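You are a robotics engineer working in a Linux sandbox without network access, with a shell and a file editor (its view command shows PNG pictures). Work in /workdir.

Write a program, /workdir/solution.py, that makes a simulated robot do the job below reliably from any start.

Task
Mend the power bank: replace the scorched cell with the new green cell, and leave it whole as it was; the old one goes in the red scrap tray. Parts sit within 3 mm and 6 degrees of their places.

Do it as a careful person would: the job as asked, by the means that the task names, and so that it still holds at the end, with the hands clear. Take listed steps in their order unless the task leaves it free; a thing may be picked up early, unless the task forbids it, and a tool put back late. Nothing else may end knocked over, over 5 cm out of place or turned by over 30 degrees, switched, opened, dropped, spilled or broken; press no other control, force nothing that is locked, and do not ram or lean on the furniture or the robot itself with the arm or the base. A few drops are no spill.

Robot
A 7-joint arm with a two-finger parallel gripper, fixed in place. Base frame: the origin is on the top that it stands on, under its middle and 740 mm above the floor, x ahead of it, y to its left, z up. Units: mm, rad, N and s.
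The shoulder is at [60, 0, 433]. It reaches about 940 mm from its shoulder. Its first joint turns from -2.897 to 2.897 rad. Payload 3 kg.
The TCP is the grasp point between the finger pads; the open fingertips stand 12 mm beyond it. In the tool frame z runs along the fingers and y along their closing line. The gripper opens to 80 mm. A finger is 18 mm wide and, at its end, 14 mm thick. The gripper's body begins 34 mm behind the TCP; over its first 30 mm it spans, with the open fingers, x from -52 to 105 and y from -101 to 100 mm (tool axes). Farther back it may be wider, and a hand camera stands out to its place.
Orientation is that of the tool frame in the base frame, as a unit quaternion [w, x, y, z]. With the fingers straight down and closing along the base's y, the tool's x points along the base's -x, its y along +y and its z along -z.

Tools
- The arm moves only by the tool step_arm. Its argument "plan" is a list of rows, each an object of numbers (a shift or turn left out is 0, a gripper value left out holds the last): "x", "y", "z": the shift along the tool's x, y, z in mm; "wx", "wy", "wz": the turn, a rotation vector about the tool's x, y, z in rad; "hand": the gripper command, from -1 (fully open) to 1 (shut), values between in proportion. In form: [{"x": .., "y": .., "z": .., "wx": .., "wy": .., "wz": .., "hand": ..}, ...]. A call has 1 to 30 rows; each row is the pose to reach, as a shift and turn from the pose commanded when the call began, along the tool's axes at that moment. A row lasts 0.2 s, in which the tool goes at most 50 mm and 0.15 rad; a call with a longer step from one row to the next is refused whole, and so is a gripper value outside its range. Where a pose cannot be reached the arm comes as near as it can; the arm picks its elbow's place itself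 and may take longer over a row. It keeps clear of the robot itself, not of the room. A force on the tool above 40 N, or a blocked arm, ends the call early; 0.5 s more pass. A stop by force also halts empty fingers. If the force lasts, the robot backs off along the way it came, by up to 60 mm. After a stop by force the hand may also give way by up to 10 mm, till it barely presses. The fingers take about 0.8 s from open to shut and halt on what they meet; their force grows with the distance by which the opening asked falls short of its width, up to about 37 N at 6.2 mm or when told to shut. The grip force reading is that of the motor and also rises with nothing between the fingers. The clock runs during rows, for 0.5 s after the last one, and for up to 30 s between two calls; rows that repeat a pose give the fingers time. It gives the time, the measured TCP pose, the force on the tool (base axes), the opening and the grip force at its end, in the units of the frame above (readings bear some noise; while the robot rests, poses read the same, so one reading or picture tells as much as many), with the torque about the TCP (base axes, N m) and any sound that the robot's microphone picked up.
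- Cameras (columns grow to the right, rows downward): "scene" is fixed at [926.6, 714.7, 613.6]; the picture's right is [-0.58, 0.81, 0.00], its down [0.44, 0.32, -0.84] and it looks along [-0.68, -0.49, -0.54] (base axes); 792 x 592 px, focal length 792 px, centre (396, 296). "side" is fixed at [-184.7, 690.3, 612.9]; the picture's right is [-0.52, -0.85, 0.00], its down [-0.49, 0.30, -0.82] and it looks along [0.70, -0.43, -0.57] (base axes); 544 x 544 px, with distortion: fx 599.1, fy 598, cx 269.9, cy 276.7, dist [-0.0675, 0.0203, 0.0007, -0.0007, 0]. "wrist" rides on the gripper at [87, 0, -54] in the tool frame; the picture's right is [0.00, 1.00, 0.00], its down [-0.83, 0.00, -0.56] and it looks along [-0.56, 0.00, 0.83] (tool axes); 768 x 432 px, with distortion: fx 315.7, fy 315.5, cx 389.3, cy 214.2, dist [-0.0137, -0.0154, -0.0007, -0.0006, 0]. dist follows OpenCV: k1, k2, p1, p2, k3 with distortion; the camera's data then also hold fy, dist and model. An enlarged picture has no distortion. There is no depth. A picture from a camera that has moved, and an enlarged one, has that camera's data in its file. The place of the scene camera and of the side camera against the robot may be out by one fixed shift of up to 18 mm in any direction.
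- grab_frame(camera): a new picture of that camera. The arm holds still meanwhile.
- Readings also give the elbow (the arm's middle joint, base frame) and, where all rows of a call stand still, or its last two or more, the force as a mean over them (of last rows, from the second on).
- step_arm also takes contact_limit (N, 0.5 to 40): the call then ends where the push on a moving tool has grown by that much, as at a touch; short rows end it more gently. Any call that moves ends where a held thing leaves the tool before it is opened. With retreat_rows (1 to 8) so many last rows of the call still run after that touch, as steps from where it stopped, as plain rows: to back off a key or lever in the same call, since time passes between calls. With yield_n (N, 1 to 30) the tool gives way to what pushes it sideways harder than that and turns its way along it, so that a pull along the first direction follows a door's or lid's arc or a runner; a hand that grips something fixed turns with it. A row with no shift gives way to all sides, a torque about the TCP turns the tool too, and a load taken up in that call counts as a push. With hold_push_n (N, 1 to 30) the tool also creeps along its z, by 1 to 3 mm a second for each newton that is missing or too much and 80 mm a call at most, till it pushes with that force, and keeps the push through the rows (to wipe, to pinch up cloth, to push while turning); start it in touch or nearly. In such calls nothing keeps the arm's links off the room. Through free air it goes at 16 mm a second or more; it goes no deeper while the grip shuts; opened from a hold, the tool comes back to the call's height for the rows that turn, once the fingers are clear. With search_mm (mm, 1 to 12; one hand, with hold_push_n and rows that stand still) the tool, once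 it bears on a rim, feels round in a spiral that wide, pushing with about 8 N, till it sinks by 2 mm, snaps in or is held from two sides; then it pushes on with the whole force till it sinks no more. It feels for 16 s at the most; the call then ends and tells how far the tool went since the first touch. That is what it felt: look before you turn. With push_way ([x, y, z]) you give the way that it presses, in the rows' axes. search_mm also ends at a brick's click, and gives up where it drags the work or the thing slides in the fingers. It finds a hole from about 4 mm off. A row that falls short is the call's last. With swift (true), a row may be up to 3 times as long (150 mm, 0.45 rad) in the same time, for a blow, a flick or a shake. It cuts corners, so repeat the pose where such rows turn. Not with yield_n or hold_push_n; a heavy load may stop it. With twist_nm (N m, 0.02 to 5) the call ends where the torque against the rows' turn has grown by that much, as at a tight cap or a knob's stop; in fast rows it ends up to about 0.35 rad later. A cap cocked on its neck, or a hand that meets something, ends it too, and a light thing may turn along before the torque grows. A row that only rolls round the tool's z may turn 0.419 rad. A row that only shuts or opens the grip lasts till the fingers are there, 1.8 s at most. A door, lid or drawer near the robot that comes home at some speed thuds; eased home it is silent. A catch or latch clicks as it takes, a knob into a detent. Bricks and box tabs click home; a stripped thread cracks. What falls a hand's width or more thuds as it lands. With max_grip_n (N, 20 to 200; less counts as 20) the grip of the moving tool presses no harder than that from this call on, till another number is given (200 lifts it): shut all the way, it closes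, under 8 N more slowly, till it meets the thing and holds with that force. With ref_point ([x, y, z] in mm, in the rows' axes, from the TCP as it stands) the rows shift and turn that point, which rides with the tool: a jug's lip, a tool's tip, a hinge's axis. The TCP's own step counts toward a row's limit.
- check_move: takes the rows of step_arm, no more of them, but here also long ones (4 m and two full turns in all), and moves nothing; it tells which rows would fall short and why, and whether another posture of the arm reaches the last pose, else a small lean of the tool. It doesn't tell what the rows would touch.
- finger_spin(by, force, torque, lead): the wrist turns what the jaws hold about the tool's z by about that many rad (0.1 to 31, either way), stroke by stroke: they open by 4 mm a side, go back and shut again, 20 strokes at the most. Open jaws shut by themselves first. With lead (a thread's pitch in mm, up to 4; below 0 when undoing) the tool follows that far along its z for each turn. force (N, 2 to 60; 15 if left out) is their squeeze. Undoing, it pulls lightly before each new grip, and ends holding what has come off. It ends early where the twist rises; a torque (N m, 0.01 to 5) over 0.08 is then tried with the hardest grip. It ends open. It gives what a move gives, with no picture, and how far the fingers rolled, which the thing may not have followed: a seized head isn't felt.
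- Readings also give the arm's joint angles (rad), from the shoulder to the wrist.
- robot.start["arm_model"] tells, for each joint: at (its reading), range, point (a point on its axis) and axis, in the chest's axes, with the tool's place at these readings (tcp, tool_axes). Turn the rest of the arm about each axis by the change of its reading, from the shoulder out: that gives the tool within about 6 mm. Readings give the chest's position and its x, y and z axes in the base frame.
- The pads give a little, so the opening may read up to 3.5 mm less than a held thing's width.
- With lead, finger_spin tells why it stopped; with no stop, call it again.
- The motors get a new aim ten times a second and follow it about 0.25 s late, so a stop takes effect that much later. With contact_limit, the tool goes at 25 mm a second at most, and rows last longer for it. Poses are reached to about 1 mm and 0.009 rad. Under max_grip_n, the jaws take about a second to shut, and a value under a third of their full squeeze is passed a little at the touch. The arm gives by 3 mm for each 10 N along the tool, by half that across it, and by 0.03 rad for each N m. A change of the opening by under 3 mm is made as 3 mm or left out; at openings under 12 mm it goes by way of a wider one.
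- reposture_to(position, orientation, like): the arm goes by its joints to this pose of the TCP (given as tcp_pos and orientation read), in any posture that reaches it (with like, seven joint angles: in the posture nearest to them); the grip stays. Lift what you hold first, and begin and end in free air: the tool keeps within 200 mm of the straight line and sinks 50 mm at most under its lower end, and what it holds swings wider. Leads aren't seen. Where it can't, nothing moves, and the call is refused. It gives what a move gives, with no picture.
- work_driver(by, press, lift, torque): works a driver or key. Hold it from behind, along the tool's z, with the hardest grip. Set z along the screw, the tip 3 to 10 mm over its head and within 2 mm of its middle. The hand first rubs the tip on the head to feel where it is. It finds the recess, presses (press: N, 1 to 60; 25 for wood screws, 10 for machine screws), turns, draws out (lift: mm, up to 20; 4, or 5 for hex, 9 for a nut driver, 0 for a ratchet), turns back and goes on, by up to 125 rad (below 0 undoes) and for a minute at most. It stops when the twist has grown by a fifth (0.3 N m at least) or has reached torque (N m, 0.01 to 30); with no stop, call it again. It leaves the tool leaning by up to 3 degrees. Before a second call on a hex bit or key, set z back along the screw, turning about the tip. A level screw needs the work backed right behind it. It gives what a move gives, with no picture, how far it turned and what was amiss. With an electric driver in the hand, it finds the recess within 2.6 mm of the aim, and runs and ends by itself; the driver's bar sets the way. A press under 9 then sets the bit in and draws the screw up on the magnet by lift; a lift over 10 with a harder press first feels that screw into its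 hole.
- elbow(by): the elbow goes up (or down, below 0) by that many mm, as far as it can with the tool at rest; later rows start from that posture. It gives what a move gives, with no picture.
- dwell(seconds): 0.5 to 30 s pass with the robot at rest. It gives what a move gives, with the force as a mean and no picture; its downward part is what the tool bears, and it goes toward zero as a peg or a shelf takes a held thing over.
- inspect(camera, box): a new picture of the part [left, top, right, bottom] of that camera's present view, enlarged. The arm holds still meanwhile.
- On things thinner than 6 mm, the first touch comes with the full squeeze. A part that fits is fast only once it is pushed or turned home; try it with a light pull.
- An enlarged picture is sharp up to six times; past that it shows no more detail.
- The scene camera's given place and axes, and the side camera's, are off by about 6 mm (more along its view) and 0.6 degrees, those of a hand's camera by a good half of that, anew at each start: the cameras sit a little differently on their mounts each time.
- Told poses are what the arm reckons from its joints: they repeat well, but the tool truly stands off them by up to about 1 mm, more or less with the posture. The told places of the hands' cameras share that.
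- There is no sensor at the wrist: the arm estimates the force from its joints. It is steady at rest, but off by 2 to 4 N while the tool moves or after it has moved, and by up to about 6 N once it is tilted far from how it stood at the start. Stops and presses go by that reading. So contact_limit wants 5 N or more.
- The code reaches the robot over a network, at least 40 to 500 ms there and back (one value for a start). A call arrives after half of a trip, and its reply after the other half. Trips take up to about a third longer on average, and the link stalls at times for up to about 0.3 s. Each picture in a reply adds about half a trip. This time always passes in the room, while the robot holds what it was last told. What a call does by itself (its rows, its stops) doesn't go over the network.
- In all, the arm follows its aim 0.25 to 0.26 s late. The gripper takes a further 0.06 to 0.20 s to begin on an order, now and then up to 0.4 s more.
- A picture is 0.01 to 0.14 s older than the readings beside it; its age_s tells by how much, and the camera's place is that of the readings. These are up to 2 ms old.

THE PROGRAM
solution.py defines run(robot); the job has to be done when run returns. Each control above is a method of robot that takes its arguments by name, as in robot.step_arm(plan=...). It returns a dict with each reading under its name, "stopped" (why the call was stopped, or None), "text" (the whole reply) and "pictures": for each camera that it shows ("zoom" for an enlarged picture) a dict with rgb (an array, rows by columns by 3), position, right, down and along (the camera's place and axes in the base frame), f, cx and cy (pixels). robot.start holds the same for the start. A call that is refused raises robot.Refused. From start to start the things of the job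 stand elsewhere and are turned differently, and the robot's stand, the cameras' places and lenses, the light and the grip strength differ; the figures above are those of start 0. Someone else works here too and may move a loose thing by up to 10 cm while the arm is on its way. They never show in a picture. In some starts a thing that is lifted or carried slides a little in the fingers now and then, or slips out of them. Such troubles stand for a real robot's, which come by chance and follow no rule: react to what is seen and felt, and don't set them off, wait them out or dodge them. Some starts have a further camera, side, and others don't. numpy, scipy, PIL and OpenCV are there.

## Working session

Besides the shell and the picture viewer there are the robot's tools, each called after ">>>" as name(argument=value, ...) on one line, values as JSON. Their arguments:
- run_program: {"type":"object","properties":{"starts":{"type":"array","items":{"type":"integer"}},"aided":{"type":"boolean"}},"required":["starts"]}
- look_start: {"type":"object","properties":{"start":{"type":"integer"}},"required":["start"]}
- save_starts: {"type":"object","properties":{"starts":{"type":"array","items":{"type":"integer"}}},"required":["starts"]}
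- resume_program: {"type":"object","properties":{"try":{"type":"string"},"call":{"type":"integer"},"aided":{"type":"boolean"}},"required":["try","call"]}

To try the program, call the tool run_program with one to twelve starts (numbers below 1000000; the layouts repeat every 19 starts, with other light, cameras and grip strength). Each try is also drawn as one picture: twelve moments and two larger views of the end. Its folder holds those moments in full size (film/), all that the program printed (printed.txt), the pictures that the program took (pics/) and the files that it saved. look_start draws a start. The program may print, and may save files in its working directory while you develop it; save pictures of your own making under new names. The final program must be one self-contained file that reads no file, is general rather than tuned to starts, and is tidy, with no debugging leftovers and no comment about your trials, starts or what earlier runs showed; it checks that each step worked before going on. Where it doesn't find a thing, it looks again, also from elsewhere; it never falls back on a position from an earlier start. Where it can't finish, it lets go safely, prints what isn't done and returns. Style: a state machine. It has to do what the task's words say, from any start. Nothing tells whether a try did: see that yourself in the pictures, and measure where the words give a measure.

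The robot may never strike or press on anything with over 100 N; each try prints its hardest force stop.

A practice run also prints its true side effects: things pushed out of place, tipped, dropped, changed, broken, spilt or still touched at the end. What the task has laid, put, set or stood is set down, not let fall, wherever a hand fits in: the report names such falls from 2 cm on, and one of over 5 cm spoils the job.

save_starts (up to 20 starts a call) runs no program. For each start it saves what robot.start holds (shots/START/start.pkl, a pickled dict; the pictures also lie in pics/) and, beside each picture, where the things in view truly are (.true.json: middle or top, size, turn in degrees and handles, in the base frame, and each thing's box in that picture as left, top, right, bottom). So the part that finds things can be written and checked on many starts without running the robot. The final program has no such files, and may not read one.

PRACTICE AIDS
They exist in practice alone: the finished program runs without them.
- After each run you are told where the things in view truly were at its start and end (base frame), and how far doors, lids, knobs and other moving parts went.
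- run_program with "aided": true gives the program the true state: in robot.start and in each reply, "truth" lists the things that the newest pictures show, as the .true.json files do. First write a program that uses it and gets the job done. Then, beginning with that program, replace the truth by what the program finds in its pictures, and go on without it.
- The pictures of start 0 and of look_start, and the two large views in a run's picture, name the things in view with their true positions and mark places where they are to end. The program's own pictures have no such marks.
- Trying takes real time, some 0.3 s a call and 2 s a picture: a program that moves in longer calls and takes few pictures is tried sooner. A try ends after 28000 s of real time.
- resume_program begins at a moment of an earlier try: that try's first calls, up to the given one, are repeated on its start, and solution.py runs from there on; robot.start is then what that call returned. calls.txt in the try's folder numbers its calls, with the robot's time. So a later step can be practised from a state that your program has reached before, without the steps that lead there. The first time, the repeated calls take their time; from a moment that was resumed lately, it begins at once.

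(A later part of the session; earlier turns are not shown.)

View /workdir/tmp/m0.png

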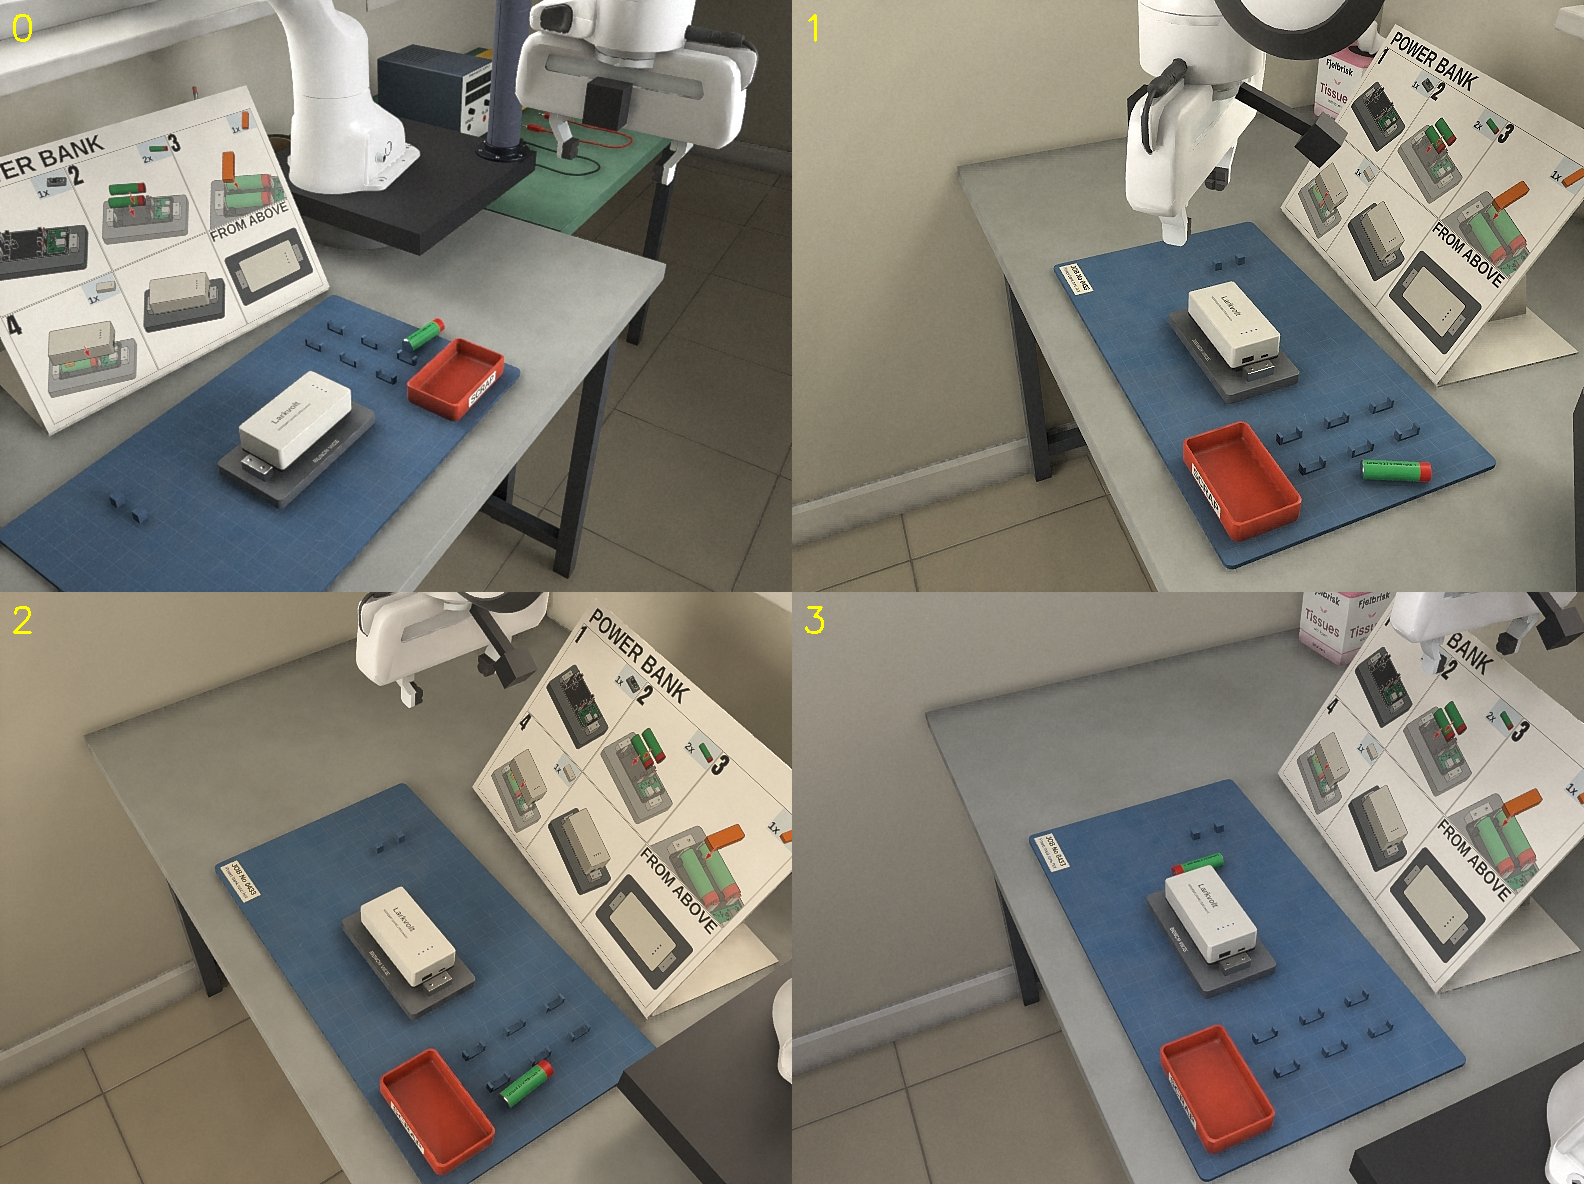

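View /workdir/tmp/m2.png

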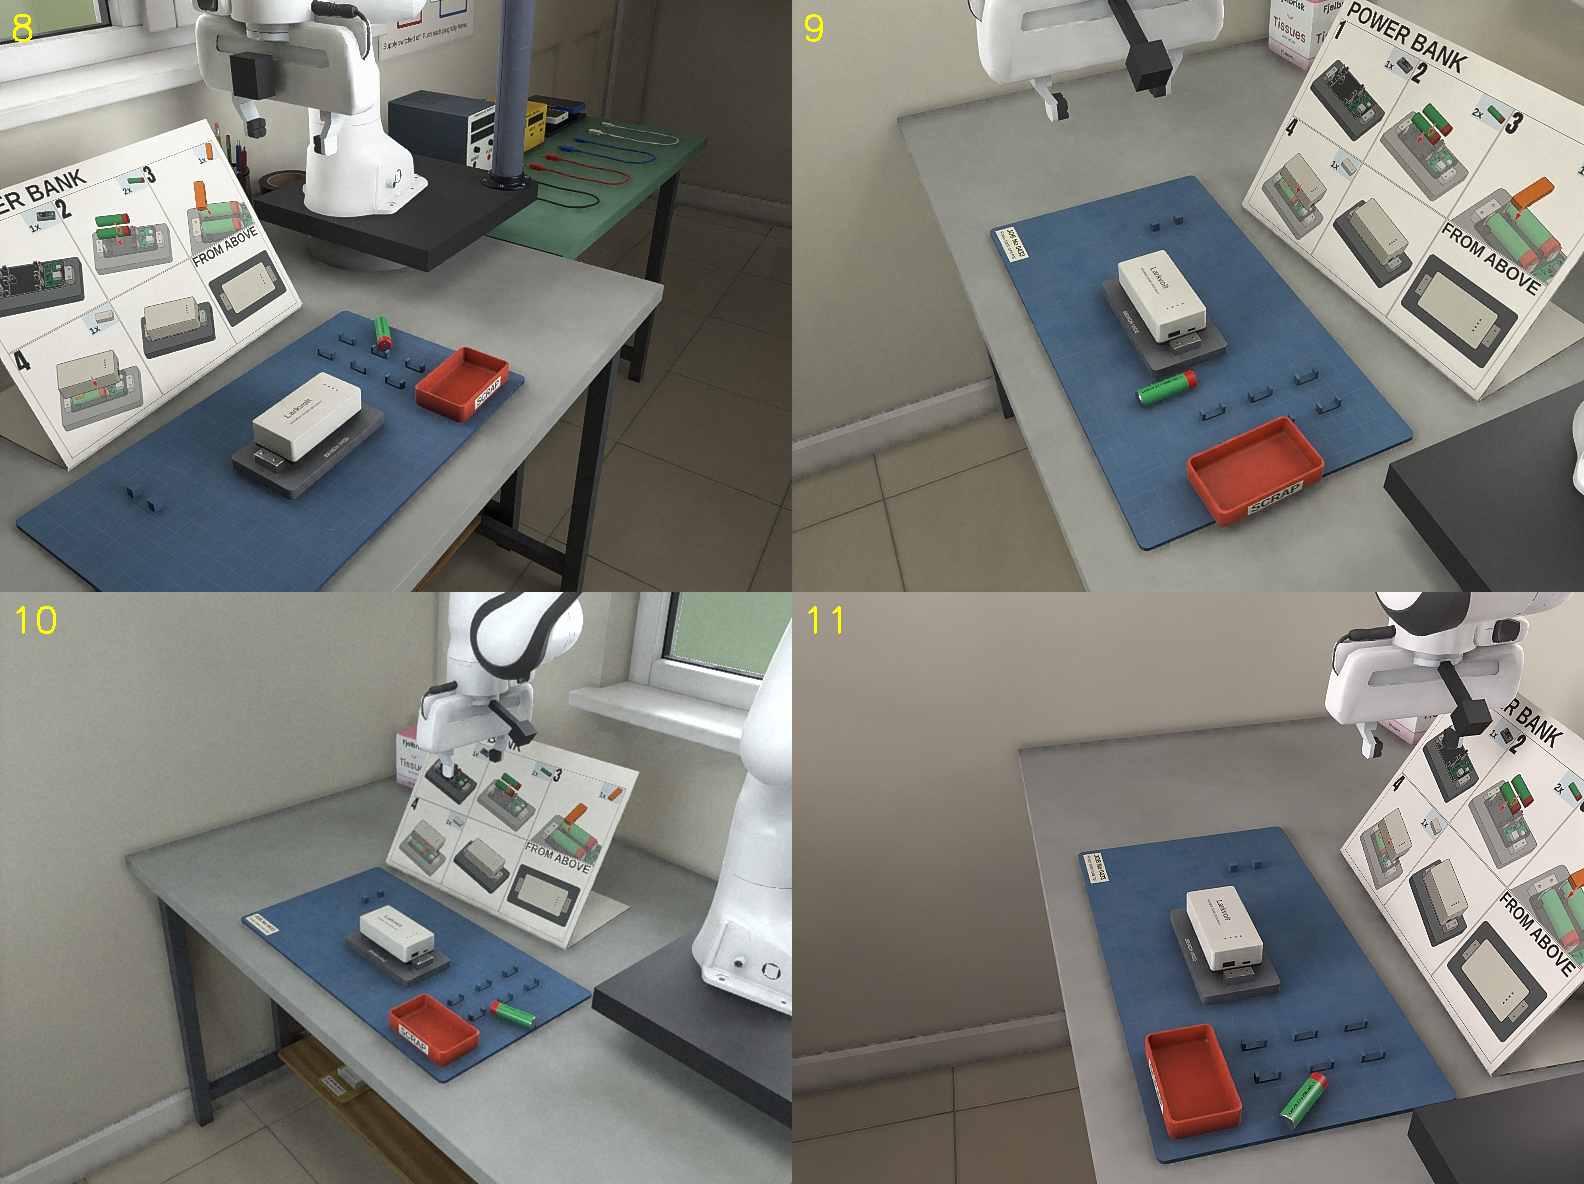

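```bash
cd /workdir && python3 - <<'E'
import pickle,cv2,numpy as np
ims=[]
for i in [4,5,6,7,12,13,14,15,16,17,18]:
    s=pickle.load(open(f'shots/{i}/start.pkl','rb'))
    im=s['pictures']['scene']['rgb'][:,:,::-1].copy()
    cv2.putText(im,str(i),(10,40),0,1.2,(0,255,255),2)
    ims.append(cv2.resize(im,None,fx=.62,fy=.62,interpolation=cv2.INTER_AREA))
ims.append(np.zeros_like(ims[0]))
cv2.imwrite('tmp/m.png',np.vstack([np.hstack(ims[k:k+3]) for k in range(0,12,3)]))
E
```

```text
(no output)
```

View /workdir/tmp/m.png

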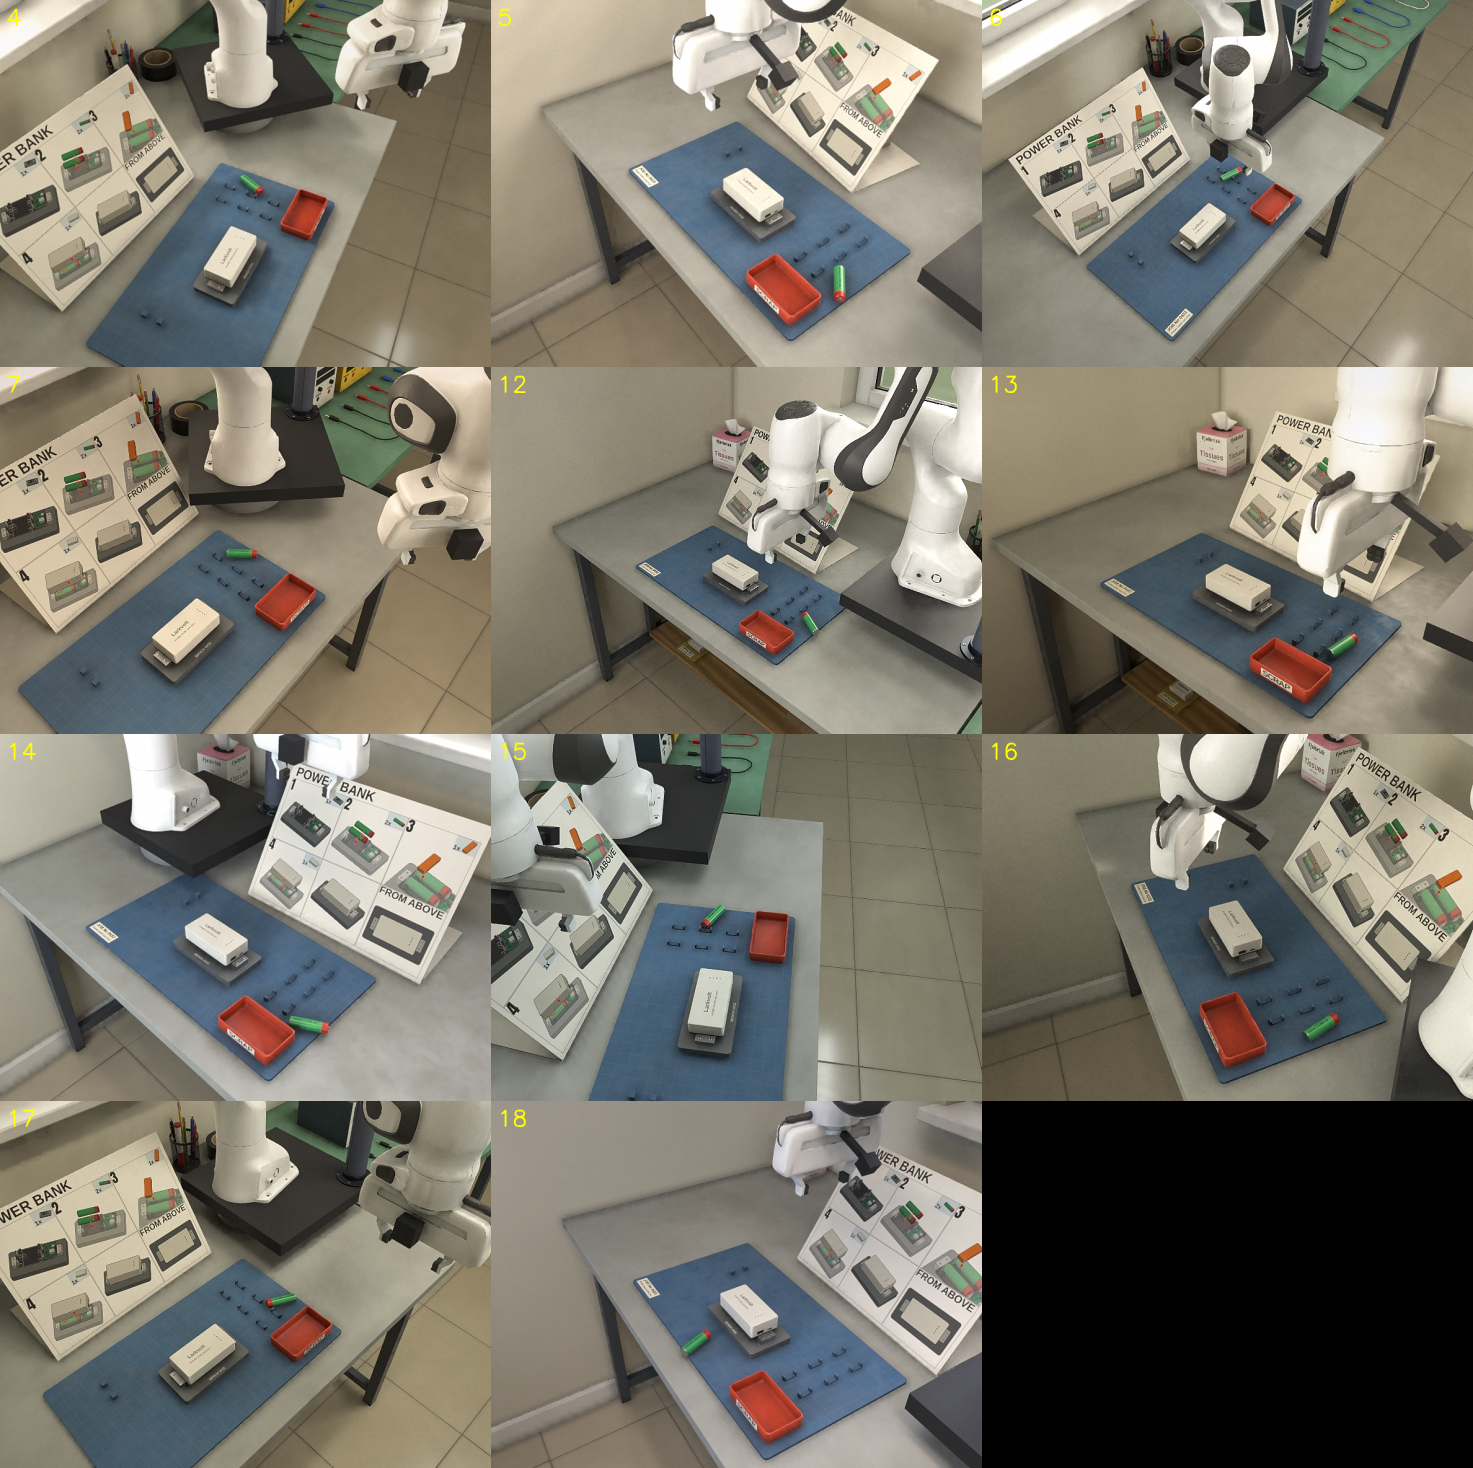

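```bash
cd /workdir && cat > lib.py <<'E'
import numpy as np, cv2, pickle
from scipy.spatial.transform import Rotation as Rot

def qmat(q):
    return Rot.from_quat([q[1],q[2],q[3],q[0]]).as_matrix()
def down(yaw):
    """tool frame with fingers down; yaw = direction (deg) in which the camera looks (tool -x)"""
    c,s=np.cos(np.radians(yaw)),np.sin(np.radians(yaw))
    return np.array([[-c,-s,0],[-s,c,0],[0,0,-1.]])
class A:
    def __init__(s,robot):
        s.r=robot; s.last=robot.start; s.n=0
        s.log=[]
    @property
    def p(s): return np.array(s.last['tcp_pos'],float)
    @property
    def R(s): return qmat(s.last['orientation'])
    def show(s,tag=''):
        l=s.last
        print(tag,'t',l['time_s'],'p',l['tcp_pos'],'q',l['orientation'],'F',l['contact_force'],'T',l['torque'],'w',l['grip_width'],'g',l['grasp_force'],'stop',l['stopped'], 'pics',list(l.get('pictures',{})))
        extra=[x for x in l['text'].split('\n') if not x.startswith(('time_s','tcp_pos','orientation','contact_force','torque','grip_w','grasp_f','joint a','elbow','chest'))]
        if extra: print('    ',extra)
    def go(s,p,R=None,hand=None,step=40,hold=1,tag='',**kw):
        p0,R0=s.p,s.R
        if R is None: R=R0
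        d=R0.T@(np.array(p,float)-p0); w=Rot.from_matrix(R0.T@R).as_rotvec()
        n=max(1,int(np.ceil(max(np.linalg.norm(d)/step,np.linalg.norm(w)/0.14))))
        if n>28:
            f=28/n
            s.go(p0+f*(np.array(p)-p0)*.98,R0@Rot.from_rotvec(w*f*.98).as_matrix(),hand,step,0,tag,**kw)
            return s.go(p,R,hand,step,hold,tag,**kw)
        rows=[]
        for i in list(range(1,n+1))+[n]*hold:
            f=i/n
            r=dict(zip(('x','y','z','wx','wy','wz'),map(float,np.r_[d*f,w*f])))
            if hand is not None: r['hand']=hand
            rows.append(r)
        s.last=s.r.step_arm(plan=rows,**kw); s.show('go '+tag)
        return s.last
    def grip(s,w,**kw):
        s.last=s.r.step_arm(plan=[{'hand':1-2*w/80}],**kw); s.show('grip %g'%w)
    def pic(s,cam='wrist',name=None,box=None):
        r=s.r.inspect(camera=cam,box=box) if box else s.r.grab_frame(camera=cam)
        p=r['pictures']['zoom' if box else cam]
        if name:
            cv2.imwrite(name+'.png',p['rgb'][:,:,::-1]); pickle.dump(r,open(name+'.pkl','wb'))
        return r
E
cat > ex1.py <<'E'
def run(robot):
    a=A(robot)
    print(robot.start.get('truth'))
    r=a.pic('side','leaf1',[400,90,544,234]); print(r['text'], {k:(v.shape if k=='rgb' else v) for k,v in r['pictures']['zoom'].items()})
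    a.pic('scene','leaf2',[80,100,320,300])
    a.pic('scene','leaf3',[180,100,310,230])
    a.go([430,280,200],down(0))
    a.pic('wrist','w1')
    a.go([475,280,120],down(0))
    r=a.pic('wrist','w2'); print(r.get('truth'))
    r=a.pic('wrist','w2z',[234,66,534,366]);print(r['text'], {k:(v.shape if k=='rgb' else v) for k,v in r['pictures']['zoom'].items()})
    a.go([475,280,200],down(-90))
    a.pic('wrist','w3')
    a.go([475,330,100],down(-90))
    a.pic('wrist','w4')
    a.go([475,280,250],down(-90))
    R=down(-90)@Rot.from_rotvec([0,-0.5,0]).as_matrix()
    a.go([475,180,280],R)
    a.pic('wrist','w5')
E
cat lib.py ex1.py > solution.py
```

```text
(no output)
```

>>> run_program(starts=[0], aided=true)

```text
start 0: the program ran to its end; ended at 16 s after 15 calls; force stops 0; side effects: none; picture: runs/002_start0/film.png
truly, at the start (base frame, mm): green cell middle [235.0, 282.0, 15.0], turned 173.0 degrees; power bank lid middle [475.0, 280.0, 49.0], turned -180.0 degrees; red scrap tray top [290.0, 365.0, 10.0], turned -180.0 degrees; scrap tray middle [290.0, 365.0, 19.0], turned -180.0 degrees; clamped power bank middle [475.0, 280.0, 29.0], turned -180.0 degrees
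truly, at the end (base frame, mm): green cell middle [235.0, 282.0, 15.0], turned 173.0 degrees; power bank lid middle [475.0, 280.0, 49.0], turned -180.0 degrees; red scrap tray top [290.0, 365.0, 10.0], turned -180.0 degrees; clamped power bank middle [475.0, 280.0, 29.0], turned -180.0 degrees; blue job board middle [475.0, 265.0, 9.0], turned -180.0 degrees; power bank leaflet middle [397.0, -27.0, 133.0], turned 171.0 degrees; scrap tray middle [290.0, 365.0, 19.0], turned -180.0 degrees
: (544, 544, 3)}
go  t 3.5 p [429.5, 279.6, 200.5] q [-0.001, 0.0, 1.0, 0.0] F [1.6, 0.7, -0.1] T [-0.11, 0.12, -0.07] w 80.0 g 0.0 stop None pics []
     ["joints allow a turn about the tool's z of: [2.094, -5.061]"]
go  t 5.3 p [475.1, 280.3, 119.4] q [-0.001, 0.0, 1.0, 0.0] F [0.4, -1.4, -0.3] T [0.0, -0.03, -0.08] w 80.0 g 0.1 stop None pics []
     ["joints allow a turn about the tool's z of: [2.269, -5.061]"]
[{'name': 'green cell', 'centre': [235.0, 282.0, 15.0], 'size': [65.0, 18.0, 18.0], 'yaw': 173.0, 'tilt': 0, 'foot_top_z': [6.0, 24.0]}, {'name': 'power bank lid', 'centre': [475.0, 280.0, 49.0], 'size': [114.0, 59.0, 28.0], 'yaw': -180.0, 'tilt': 0, 'foot_top_z': [35.0, 63.0]}, {'name': 'red scrap tray', 'top': [290.0, 365.0, 10.0], 'size': [109.0, 64.0], 'yaw': -180.0}, {'name': 'clamped power bank', 'centre': [475.0, 280.0, 29.0], 'size': [160.0, 90.0, 46.0], 'yaw': -180.0, 'tilt': 0, 'foot_top_z': [6.0, 52.0]}, {'name': 'blue job board', 'centre': [475.0, 265.0, 9.0], 'size': [520.0, 300.0, 18.0], 'yaw': -180.0, 'tilt': 0, 'foot_top_z': [0.0, 18.0]}, {'name': 'scrap tray', 'centre': [290.0, 365.0, 19.0], 'size': [115.0, 70.0, 26.0], 'yaw': -180.0, 'tilt': 0, 'foot_top_z': [6.0, 32.0]}, {'name': 'power bank leaflet', 'centre': [397.0, -27.0, 133.0], 'size': [420.0, 193.0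, 265.0], 'yaw': 171.0, 'tilt': 0, 'foot_top_z': [0.0, 265.0]}]
1.44 times; it has an f, cx and cy of its own {'position': array([389.1, 281.2, 172.2]), 'right': array([ 2.5e-03,  1.0e+00, -9.0e-04]), 'down': array([ 0.8268, -0.0016,  0.5625]), 'along': array([ 0.5625, -0.0022, -0.8268]), 'f': 453.4, 'cx': 391.4, 'cy': 214.5, 'age_s': 0.024, 'rgb': (435, 768, 3)}
go  t 9.4 p [475.3, 279.8, 200.6] q [-0.001, 0.707, 0.708, 0.003] F [-0.5, 0.1, 0.5] T [-0.06, 0.01, -0.05] w 80.0 g 0.0 stop None pics []
     ["joints allow a turn about the tool's z of: [0.698, -6.283]"]
go  t 11.4 p [474.2, 329.6, 98.8] q [0.003, 0.707, 0.708, -0.002] F [-0.4, -0.8, 0.6] T [-0.1, -0.14, -0.01] w 80.0 g 0.1 stop None pics []
     ["joints allow a turn about the tool's z of: [0.524, -6.283]"]
go  t 13.5 p [475.5, 279.2, 250.2] q [-0.002, 0.708, 0.706, -0.001] F [0.7, -1.4, 0.7] T [0.19, 0.17, -0.11] w 80.0 g 0.0 stop None pics []
     ["joints allow a turn about the tool's z of: [0.524, -5.76]"]
go  t 15.4 p [475.4, 180.0, 280.4] q [0.176, 0.685, 0.685, -0.174] F [0.5, -1.7, 1.6] T [0.21, 0.16, -0.17] w 80.0 g 0.0 stop None pics []
     ["joints allow a turn about the tool's z of: [0.698, -5.934]"]
```

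```bash
cd /workdir && ls -R runs/002_start0 | head -70; cat runs/002_start0/calls.txt; head -c 1500 runs/002_start0/printed.txt | tail -c 600
```

```text
runs/002_start0:
calls.txt
film
film.png
leaf1.pkl
leaf1.png
leaf2.pkl
leaf2.png
leaf3.pkl
leaf3.png
pics
printed.txt
solution.py
w1.pkl
w1.png
w2.pkl
w2.png
w2z.pkl
w2z.png
w3.pkl
w3.png
w4.pkl
w4.png
w5.pkl
w5.png

runs/002_start0/film:
00_0s.png
01_0s.png
02_5s.png
03_5s.png
04_5s.png
05_5s.png
06_11s.png
07_11s.png
08_11s.png
09_11s.png
10_16s.png
11_16s.png

runs/002_start0/pics:
000_scene.json
000_scene.png
000_side.json
000_side.png
000_wrist.json
000_wrist.png
001_zoom.json
001_zoom.png
002_zoom.json
002_zoom.png
003_zoom.json
003_zoom.png
005_wrist.json
005_wrist.png
008_wrist.json
008_wrist.png
009_zoom.json
009_zoom.png
011_wrist.json
011_wrist.png
014_wrist.json
014_wrist.png
017_wrist.json
017_wrist.png
1 0.2 s inspect
2 0.5 s inspect
3 0.8 s inspect
4 3.5 s step_arm
5 3.7 s grab_frame
6 5.3 s step_arm
7 5.5 s grab_frame
8 5.9 s inspect
9 9.4 s step_arm
10 9.6 s grab_frame
11 11.4 s step_arm
12 11.6 s grab_frame
13 13.5 s step_arm
14 15.4 s step_arm
15 15.6 s grab_frame
x': -475.7, 'cy': 698.0, 'age_s': 0.086, 'rgb': (544, 544, 3)}
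go  t 3.5 p [429.5, 279.6, 200.5] q [-0.001, 0.0, 1.0, 0.0] F [1.6, 0.7, -0.1] T [-0.11, 0.12, -0.07] w 80.0 g 0.0 stop None pics []
     ["joints allow a turn about the tool's z of: [2.094, -5.061]"]
go  t 5.3 p [475.1, 280.3, 119.4] q [-0.001, 0.0, 1.0, 0.0] F [0.4, -1.4, -0.3] T [0.0, -0.03, -0.08] w 80.0 g 0.1 stop None pics []
     ["joints allow a turn about the tool's z of: [2.269, -5.061]"]
[{'name': 'green cell', 'centre': [235.0, 282.0, 15.0], 'size': [65.0, 18.0, 18.0], 'yaw': 173.0, 'tilt': 0, 'foot_top_z': [6.0, 24.0]}
```

```bash
cd /workdir/runs/002_start0 && cat > /workdir/mont.py <<'E'
import sys,cv2,numpy as np
# usage: mont.py out cols scale files...
out,cols,sc=sys.argv[1],int(sys.argv[2]),float(sys.argv[3])
ims=[cv2.imread(f) for f in sys.argv[4:]]
ims=[cv2.resize(i,None,fx=sc,fy=sc,interpolation=cv2.INTER_AREA if sc<1 else cv2.INTER_CUBIC) for i in ims]
H=max(i.shape[0] for i in ims);W=max(i.shape[1] for i in ims)
rows=-(-len(ims)//cols)
a=np.zeros((H*rows,W*cols,3),np.uint8)
for k,i in enumerate(ims):
    cv2.putText(i,sys.argv[4+k].split('/')[-1][:-4],(4,14),0,.5,(0,255,255),1)
    a[k//cols*H:k//cols*H+i.shape[0],k%cols*W:k%cols*W+i.shape[1]]=i
cv2.imwrite(out,a)
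E
python3 /workdir/mont.py /workdir/tmp/a.png 2 1 leaf2.png leaf3.png; python3 /workdir/mont.py /workdir/tmp/b.png 2 1 w1.png w2.png w2z.png w3.png w4.png w5.png
```

```text
(no output)
```

View /workdir/tmp/a.png

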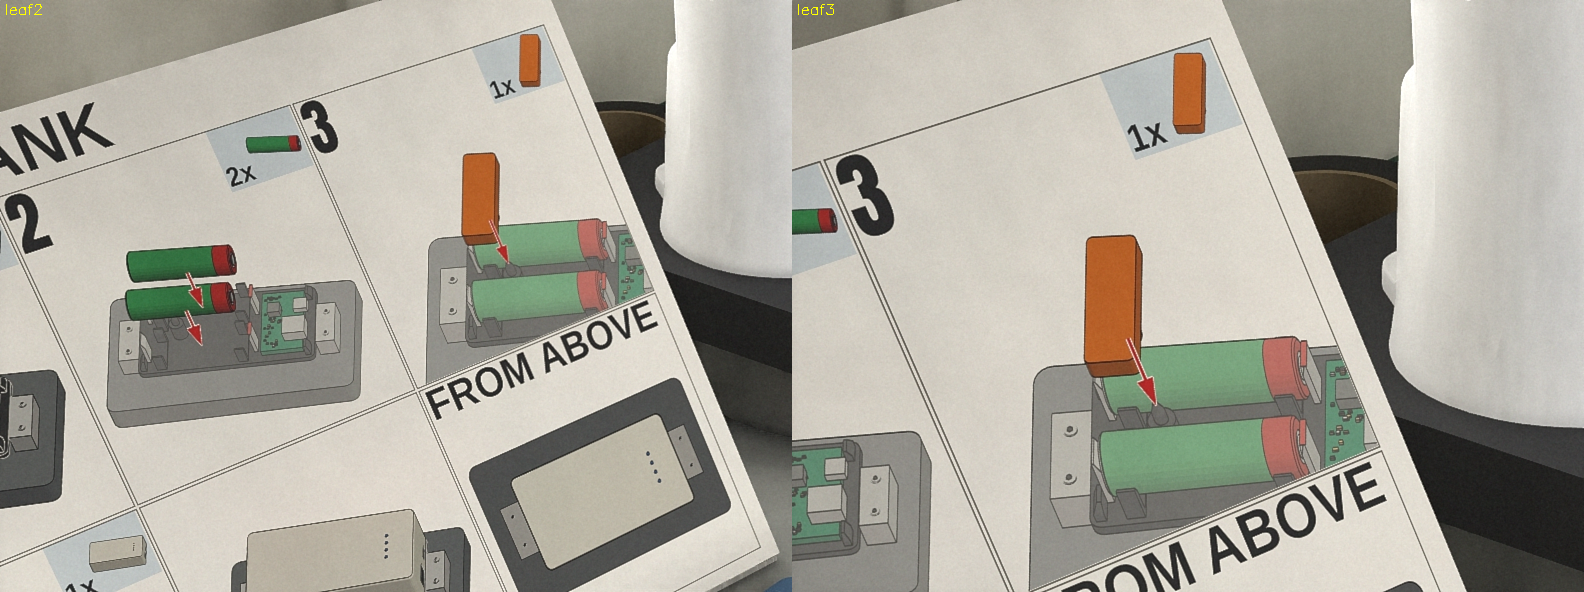

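View /workdir/tmp/b.png

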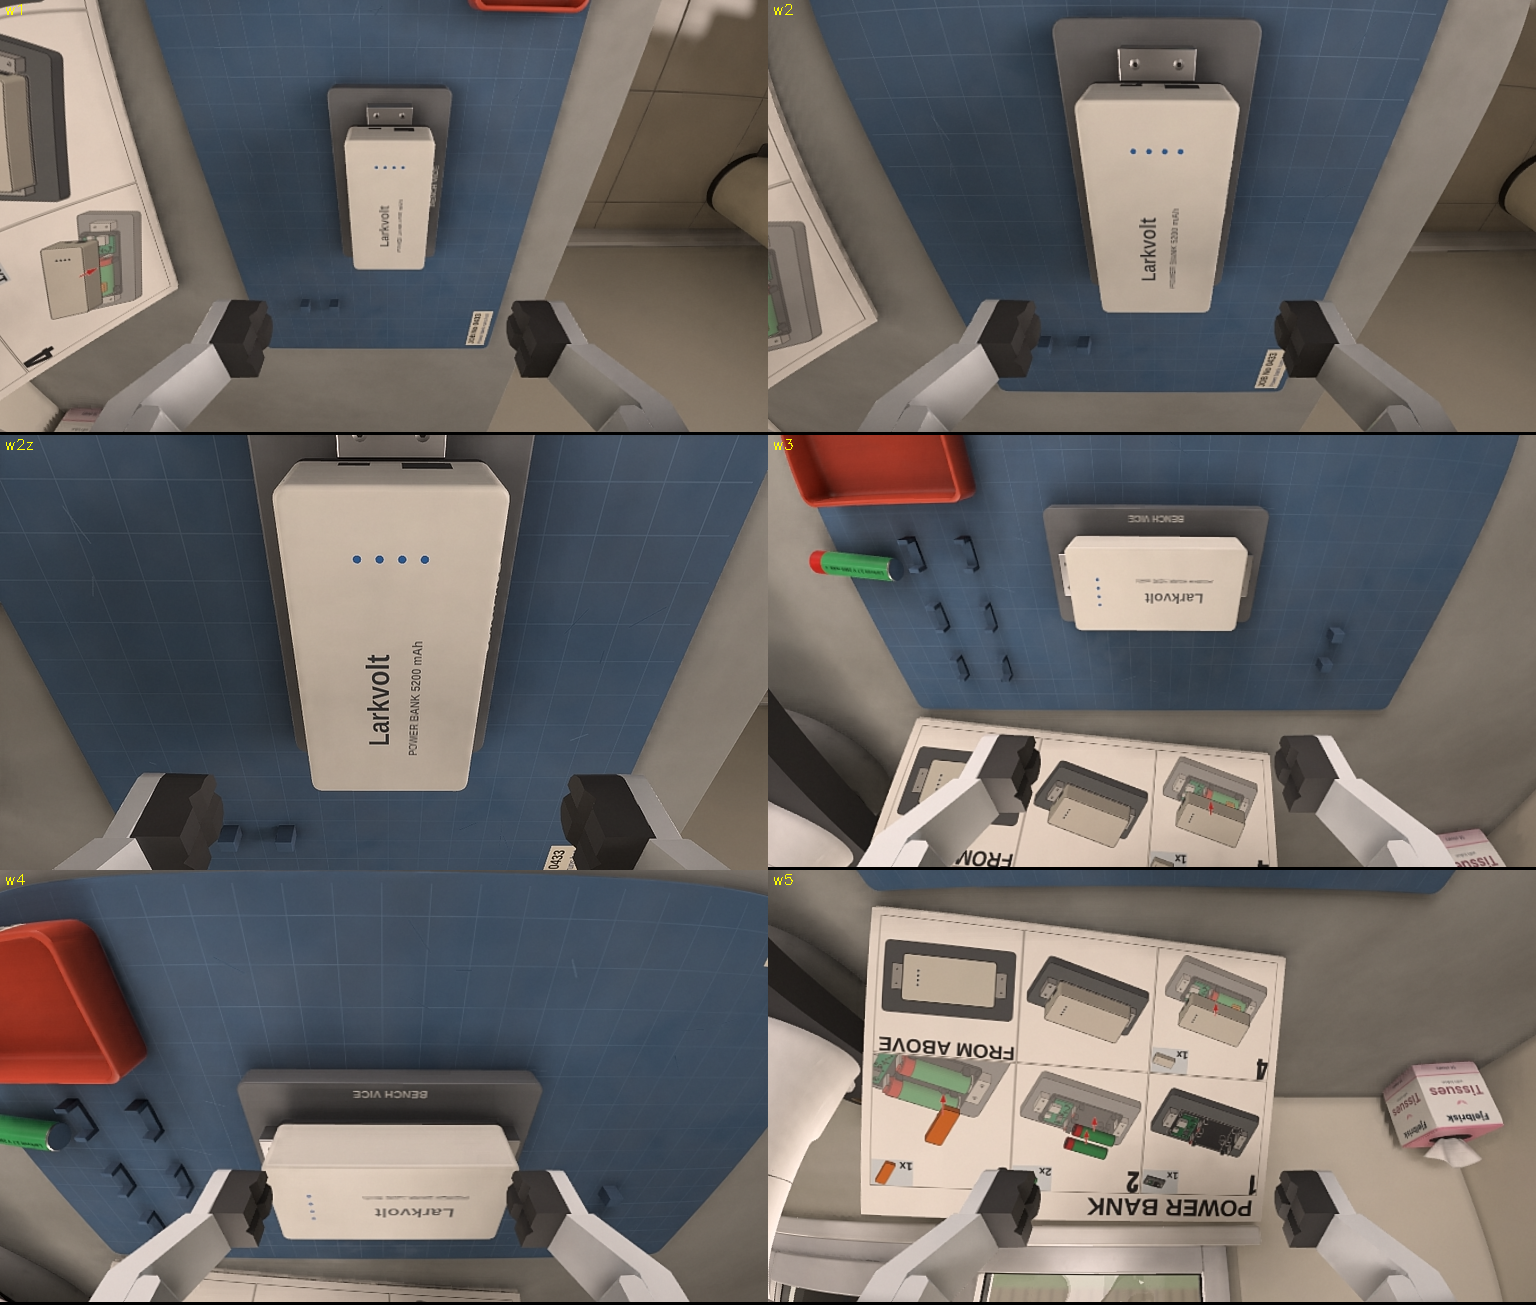

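```bash
cd /workdir && sed -i "s/'elbow','chest'))\]/'elbow','chest','joints allow'))]/" lib.py && cat > ex2.py <<'E'
def tr(r,names=None):
    for t in r.get('truth') or []:
        if t['name'] not in ('blue job board','power bank leaflet','red scrap tray','clamped power bank'): print('   T',t)
def run(robot):
    a=A(robot)
    a.go([475,280,120],down(0))
    a.go([475,280,52],down(0),hold=3)
    a.pic('wrist','w0')
    a.grip(0)
    a.pic('wrist','w1')
    for z in (53,54,55,56,57,58,60,63,70,80):
        a.go([475,280,z],down(0),hold=2)
    a.go([475,280,130],down(0))
    tr(a.pic('wrist','w2'))
    a.pic('side','s1',[200,180,360,340])
    a.go([620,340,130],down(0))
    a.go([620,340,30],down(0))
    a.go([620,340,15],down(0),contact_limit=6)
    a.grip(80)
    a.go([620,340,130],down(0))
    a.go([475,280,120],down(0))
    tr(a.pic('wrist','w3'))
    a.go([520,280,80],down(0))
    a.pic('wrist','w4')
    a.pic('wrist','w4z',[200,0,584,216])
    a.go([475,280,100],down(-90))
    a.pic('wrist','w5')
    a.go([475,280,70],down(-90))
    a.pic('wrist','w6')
    a.pic('wrist','w6z',[200,80,584,296])
E
cat lib.py ex2.py > solution.py
```

```text
(no output)
```

>>> run_program(starts=[0], aided=true)

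```text
start 0: the program ran to its end; ended at 40 s after 33 calls; force stops 0; side effects: none; picture: runs/003_start0/film.png
truly, at the start (base frame, mm): green cell middle [235.0, 282.0, 15.0], turned 173.0 degrees; power bank lid middle [475.0, 280.0, 49.0], turned -180.0 degrees; red scrap tray top [290.0, 365.0, 10.0], turned -180.0 degrees; scrap tray middle [290.0, 365.0, 19.0], turned -180.0 degrees; clamped power bank middle [475.0, 280.0, 29.0], turned -180.0 degrees
truly, at the end (base frame, mm): green cell middle [491.0, 265.0, 45.0], turned 180.0 degrees; green cell middle [235.0, 282.0, 15.0], turned 173.0 degrees; cell strap middle [506.0, 280.0, 53.0], turned 180.0 degrees; power bank lid middle [620.0, 341.0, 20.0], turned 180.0 degrees; scorched cell middle [491.0, 296.0, 45.0], turned 180.0 degrees; red scrap tray top [290.0, 365.0, 10.0], turned -180.0 degrees; clamped power bank middle [475.0, 280.0, 29.0], turned 180.0 degrees; blue job board middle [475.0, 265.0, 9.0], turned -180.0 degrees; scrap tray middle [290.0, 365.0, 19.0], turned -180.0 degrees; power bank leaflet middle [397.0, -27.0, 133.0], turned 171.0 degrees
], 'size': [115.0, 70.0, 26.0], 'yaw': -180.0, 'tilt': 0, 'foot_top_z': [6.0, 32.0]}
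go  t 24.3 p [619.8, 340.2, 130.5] q [0.002, 0.001, 1.0, 0.001] F [1.3, -0.2, -0.7] T [-0.17, 0.08, -0.13] w 58.6 g 36.8 stop None pics []
go  t 25.8 p [620.0, 340.4, 29.7] q [0.0, -0.004, 1.0, -0.001] F [-0.3, -0.1, 0.6] T [-0.1, 0.0, -0.12] w 58.6 g 36.7 stop None pics []
go  t 27.3 p [620.0, 340.4, 22.5] q [0.001, 0.0, 1.0, -0.001] F [0.5, -1.2, 0.6] T [0.09, 0.06, 0.0] w 58.6 g 37.2 stop stopped in row 2: the force on the tool changed by as much as was asked; the commanded pose now lies on the row's line, as far along as the tool got pics []
     ["stopped in row 2: the force on the tool changed by as much as was asked; the commanded pose now lies on the row's line, as far along as the tool got"]
grip 80 t 28.6 p [620.0, 340.4, 22.5] q [0.001, 0.0, 1.0, -0.001] F [0.9, -1.1, 0.1] T [0.07, 0.1, -0.01] w 79.4 g 0.0 stop None pics []
     ['mean force: [0.85, -1.03, 0.1]']
go  t 30.1 p [620.0, 340.3, 130.0] q [0.001, 0.0, 1.0, 0.0] F [0.8, -0.3, 1.1] T [0.18, 0.12, -0.04] w 79.4 g 0.0 stop None pics []
go  t 31.8 p [474.4, 279.8, 120.6] q [0.001, 0.0, 1.0, 0.0] F [0.8, -1.1, -0.6] T [0.06, -0.07, -0.05] w 79.4 g 0.0 stop None pics []
   T {'name': 'green cell', 'centre': [491.0, 265.0, 45.0], 'size': [65.0, 18.0, 18.0], 'yaw': 180.0, 'tilt': 0, 'foot_top_z': [36.0, 54.0]}
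   T {'name': 'green cell', 'centre': [235.0, 282.0, 15.0], 'size': [65.0, 18.0, 18.0], 'yaw': 173.0, 'tilt': 0, 'foot_top_z': [6.0, 24.0]}
   T {'name': 'cell strap', 'centre': [506.0, 280.0, 53.0], 'size': [16.0, 48.0, 16.0], 'yaw': 180.0, 'tilt': 0, 'foot_top_z': [45.0, 61.0]}
   T {'name': 'power bank lid', 'centre': [620.0, 341.0, 20.0], 'size': [114.0, 59.0, 28.0], 'yaw': 180.0, 'tilt': 0, 'foot_top_z': [6.0, 34.0]}
   T {'name': 'scorched cell', 'centre': [491.0, 296.0, 45.0], 'size': [65.0, 18.0, 18.0], 'yaw': 180.0, 'tilt': 0, 'foot_top_z': [36.0, 54.0]}
   T {'name': 'scrap tray', 'centre': [290.0, 365.0, 19.0], 'size': [115.0, 70.0, 26.0], 'yaw': -180.0, 'tilt': 0, 'foot_top_z': [6.0, 32.0]}
go  t 33.5 p [520.0, 279.5, 79.2] q [-0.004, 0.001, 1.0, 0.002] F [1.3, -0.9, -0.6] T [0.04, 0.11, 0.02] w 79.4 g 0.1 stop None pics []
go  t 37.6 p [475.3, 280.8, 99.4] q [0.0, 0.706, 0.708, -0.001] F [1.3, -1.7, -0.2] T [0.2, 0.02, -0.1] w 79.4 g 0.1 stop None pics []
go  t 39.2 p [475.2, 279.9, 70.2] q [0.001, 0.708, 0.706, 0.001] F [0.8, -0.7, -0.5] T [0.07, 0.06, -0.06] w 79.4 g 0.1 stop None pics []
```

```bash
cd /workdir/runs/003_start0 && head -32 printed.txt | cut -c1-200; cat calls.txt | tr '\n' ';'; python3 /workdir/mont.py /workdir/tmp/b.png 2 1 w2.png w3.png w4.png w4z.png w6.png w6z.png
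```

```text
go  t 2.9 p [474.7, 279.4, 120.4] q [-0.001, 0.0, 1.0, 0.0] F [-0.1, -0.4, 0.8] T [0.04, 0.09, -0.03] w 80.0 g 0.0 stop None pics []
go  t 4.6 p [475.2, 279.8, 51.4] q [0.0, 0.0, 1.0, 0.0] F [0.1, 0.1, 0.7] T [-0.07, 0.06, -0.05] w 80.0 g 0.0 stop None pics []
     ['mean force: [0.32, 0.15, 0.11]']
grip 0 t 6.6 p [475.2, 279.7, 51.4] q [0.0, 0.0, 1.0, 0.0] F [0.0, 0.0, 1.1] T [-0.06, 0.06, -0.05] w 58.6 g 37.1 stop None pics []
     ['mean force: [-0.06, -0.08, 1.03]']
go  t 8.3 p [475.1, 279.7, 51.4] q [0.0, 0.0, 1.0, 0.0] F [2.9, -0.7, -4.2] T [-0.05, 0.04, -0.01] w 58.6 g 37.2 stop None pics []
     ['mean force: [2.97, -0.73, -4.18]']
go  t 9.6 p [474.3, 280.3, 55.3] q [0.0, 0.0, 1.0, -0.001] F [1.6, -3.8, 1.4] T [0.0, 0.07, -0.03] w 58.6 g 36.8 stop None pics []
     ['mean force: [1.86, -3.28, 1.31]', 'heard: pop']
go  t 11.1 p [474.8, 280.3, 55.1] q [-0.001, 0.001, 1.0, -0.001] F [0.7, -2.7, 1.4] T [-0.18, 0.12, -0.01] w 58.6 g 36.9 stop None pics []
     ['mean force: [0.87, -2.94, 1.33]']
go  t 12.4 p [475.5, 280.0, 56.4] q [0.003, 0.0, 1.0, 0.002] F [0.5, -0.3, 1.0] T [-0.08, 0.08, -0.09] w 58.6 g 37.7 stop None pics []
     ['mean force: [0.42, -1.13, 0.54]']
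go  t 13.7 p [475.6, 280.1, 56.3] q [-0.001, 0.0, 1.0, -0.001] F [-0.1, -0.9, 1.2] T [0.01, 0.03, -0.07] w 58.6 g 36.9 stop None pics []
     ['mean force: [-0.24, -0.94, 1.17]']
go  t 15.1 p [474.4, 279.6, 58.9] q [-0.001, 0.0, 1.0, -0.001] F [-0.3, 0.0, 0.0] T [-0.08, -0.09, -0.06] w 58.6 g 37.1 stop None pics []
     ['mean force: [-0.16, -0.04, 0.32]']
go  t 16.4 p [475.4, 280.0, 59.5] q [-0.001, 0.0, 1.0, -0.001] F [0.0, 0.1, -0.1] T [-0.14, -0.05, 0.01] w 58.6 g 36.8 stop None pics []
     ['mean force: [-0.05, 0.2, 0.02]']
go  t 17.8 p [474.5, 280.7, 63.5] q [0.003, 0.0, 1.0, 0.002] F [1.7, 1.1, 0.0] T [-0.1, 0.15, -0.02] w 58.6 g 37.6 stop None pics []
     ['mean force: [1.63, 0.35, 0.12]']
go  t 19.1 p [475.6, 279.7, 69.4] q [-0.001, 0.0, 1.0, -0.001] F [1.2, 0.1, -1.1] T [-0.03, 0.12, -0.12] w 58.6 g 37.1 stop None pics []
     ['mean force: [1.35, 0.08, -0.78]']
go  t 20.4 p [474.5, 280.1, 80.8] q [-0.001, 0.0, 1.0, -0.001] F [0.1, -0.4, -0.7] T [-0.09, -0.01, -0.02] w 58.6 g 36.9 stop None pics []
     ['mean force: [0.0, -0.79, -0.04]']
go  t 21.7 p [475.3, 279.4, 129.5] q [-0.001, 0.001, 1.0, 0.004] F [0.1, -0.6, 0.2] T [0.01, 0.05, -0.02] w 58.6 g 36.7 stop None pics []
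   T {'name': 'green cell', 'centre': [235.0, 282.0, 15.0], 'size': [65.0, 18.0, 18.0], 'yaw': 173.0, 'tilt': 0, 'foot_top_z': [6.0, 24.0]}
   T {'name': 'power bank lid', 'centre': [475.0, 279.0, 127.0], 'size': [114.0, 59.0, 28.0], 'yaw': 180.0, 'tilt': 0, 'foot_top_z': [113.0, 142.0]}
   T {'name': 'scrap tray', 'centre': [290.0, 365.0, 19.0], 'size': [115.0, 70.0, 26.0], 'yaw': -180.0, 'tilt': 0, 'foot_top_z': [6.0, 32.0]}
go  t 24.3 p [619.8, 340.2, 130.5] q [0.002, 0.001, 1.0, 0.001] F [1.3, -0.2, -0.7] T [-0.17, 0.08, -0.13] w 58.6 g 36.8 stop None pics []
go  t 25.8 p [620.0, 340.4, 29.7] q [0.0, -0.004, 1.0, -0.001] F [-0.3, -0.1, 0.6] T [-0.1, 0.0, -0.12] w 58.6 g 36.7 stop None pics []
go  t 27.3 p [620.0, 340.4, 22.5] q [0.001, 0.0, 1.0, -0.001] F [0.5, -1.2, 0.6] T [0.09, 0.06, 0.0] w 58.6 g 37.2 stop stopped in row 2: the force on the tool changed by as much as was asked; the com
1 2.9 s step_arm;2 4.6 s step_arm;3 4.8 s grab_frame;4 6.6 s step_arm;5 6.8 s grab_frame;6 8.3 s step_arm;7 9.6 s step_arm;8 11.1 s step_arm;9 12.4 s step_arm;10 13.7 s step_arm;11 15.1 s step_arm;12 16.4 s step_arm;13 17.8 s step_arm;14 19.1 s step_arm;15 20.4 s step_arm;16 21.7 s step_arm;17 22.0 s grab_frame;18 22.4 s inspect;19 24.3 s step_arm;20 25.8 s step_arm;21 27.3 s step_arm;22 28.6 s step_arm;23 30.1 s step_arm;24 31.8 s step_arm;25 32.0 s grab_frame;26 33.5 s step_arm;27 33.7 s grab_frame;28 34.1 s inspect;29 37.6 s step_arm;30 37.9 s grab_frame;31 39.2 s step_arm;32 39.5 s grab_frame;33 39.9 s inspect;
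```

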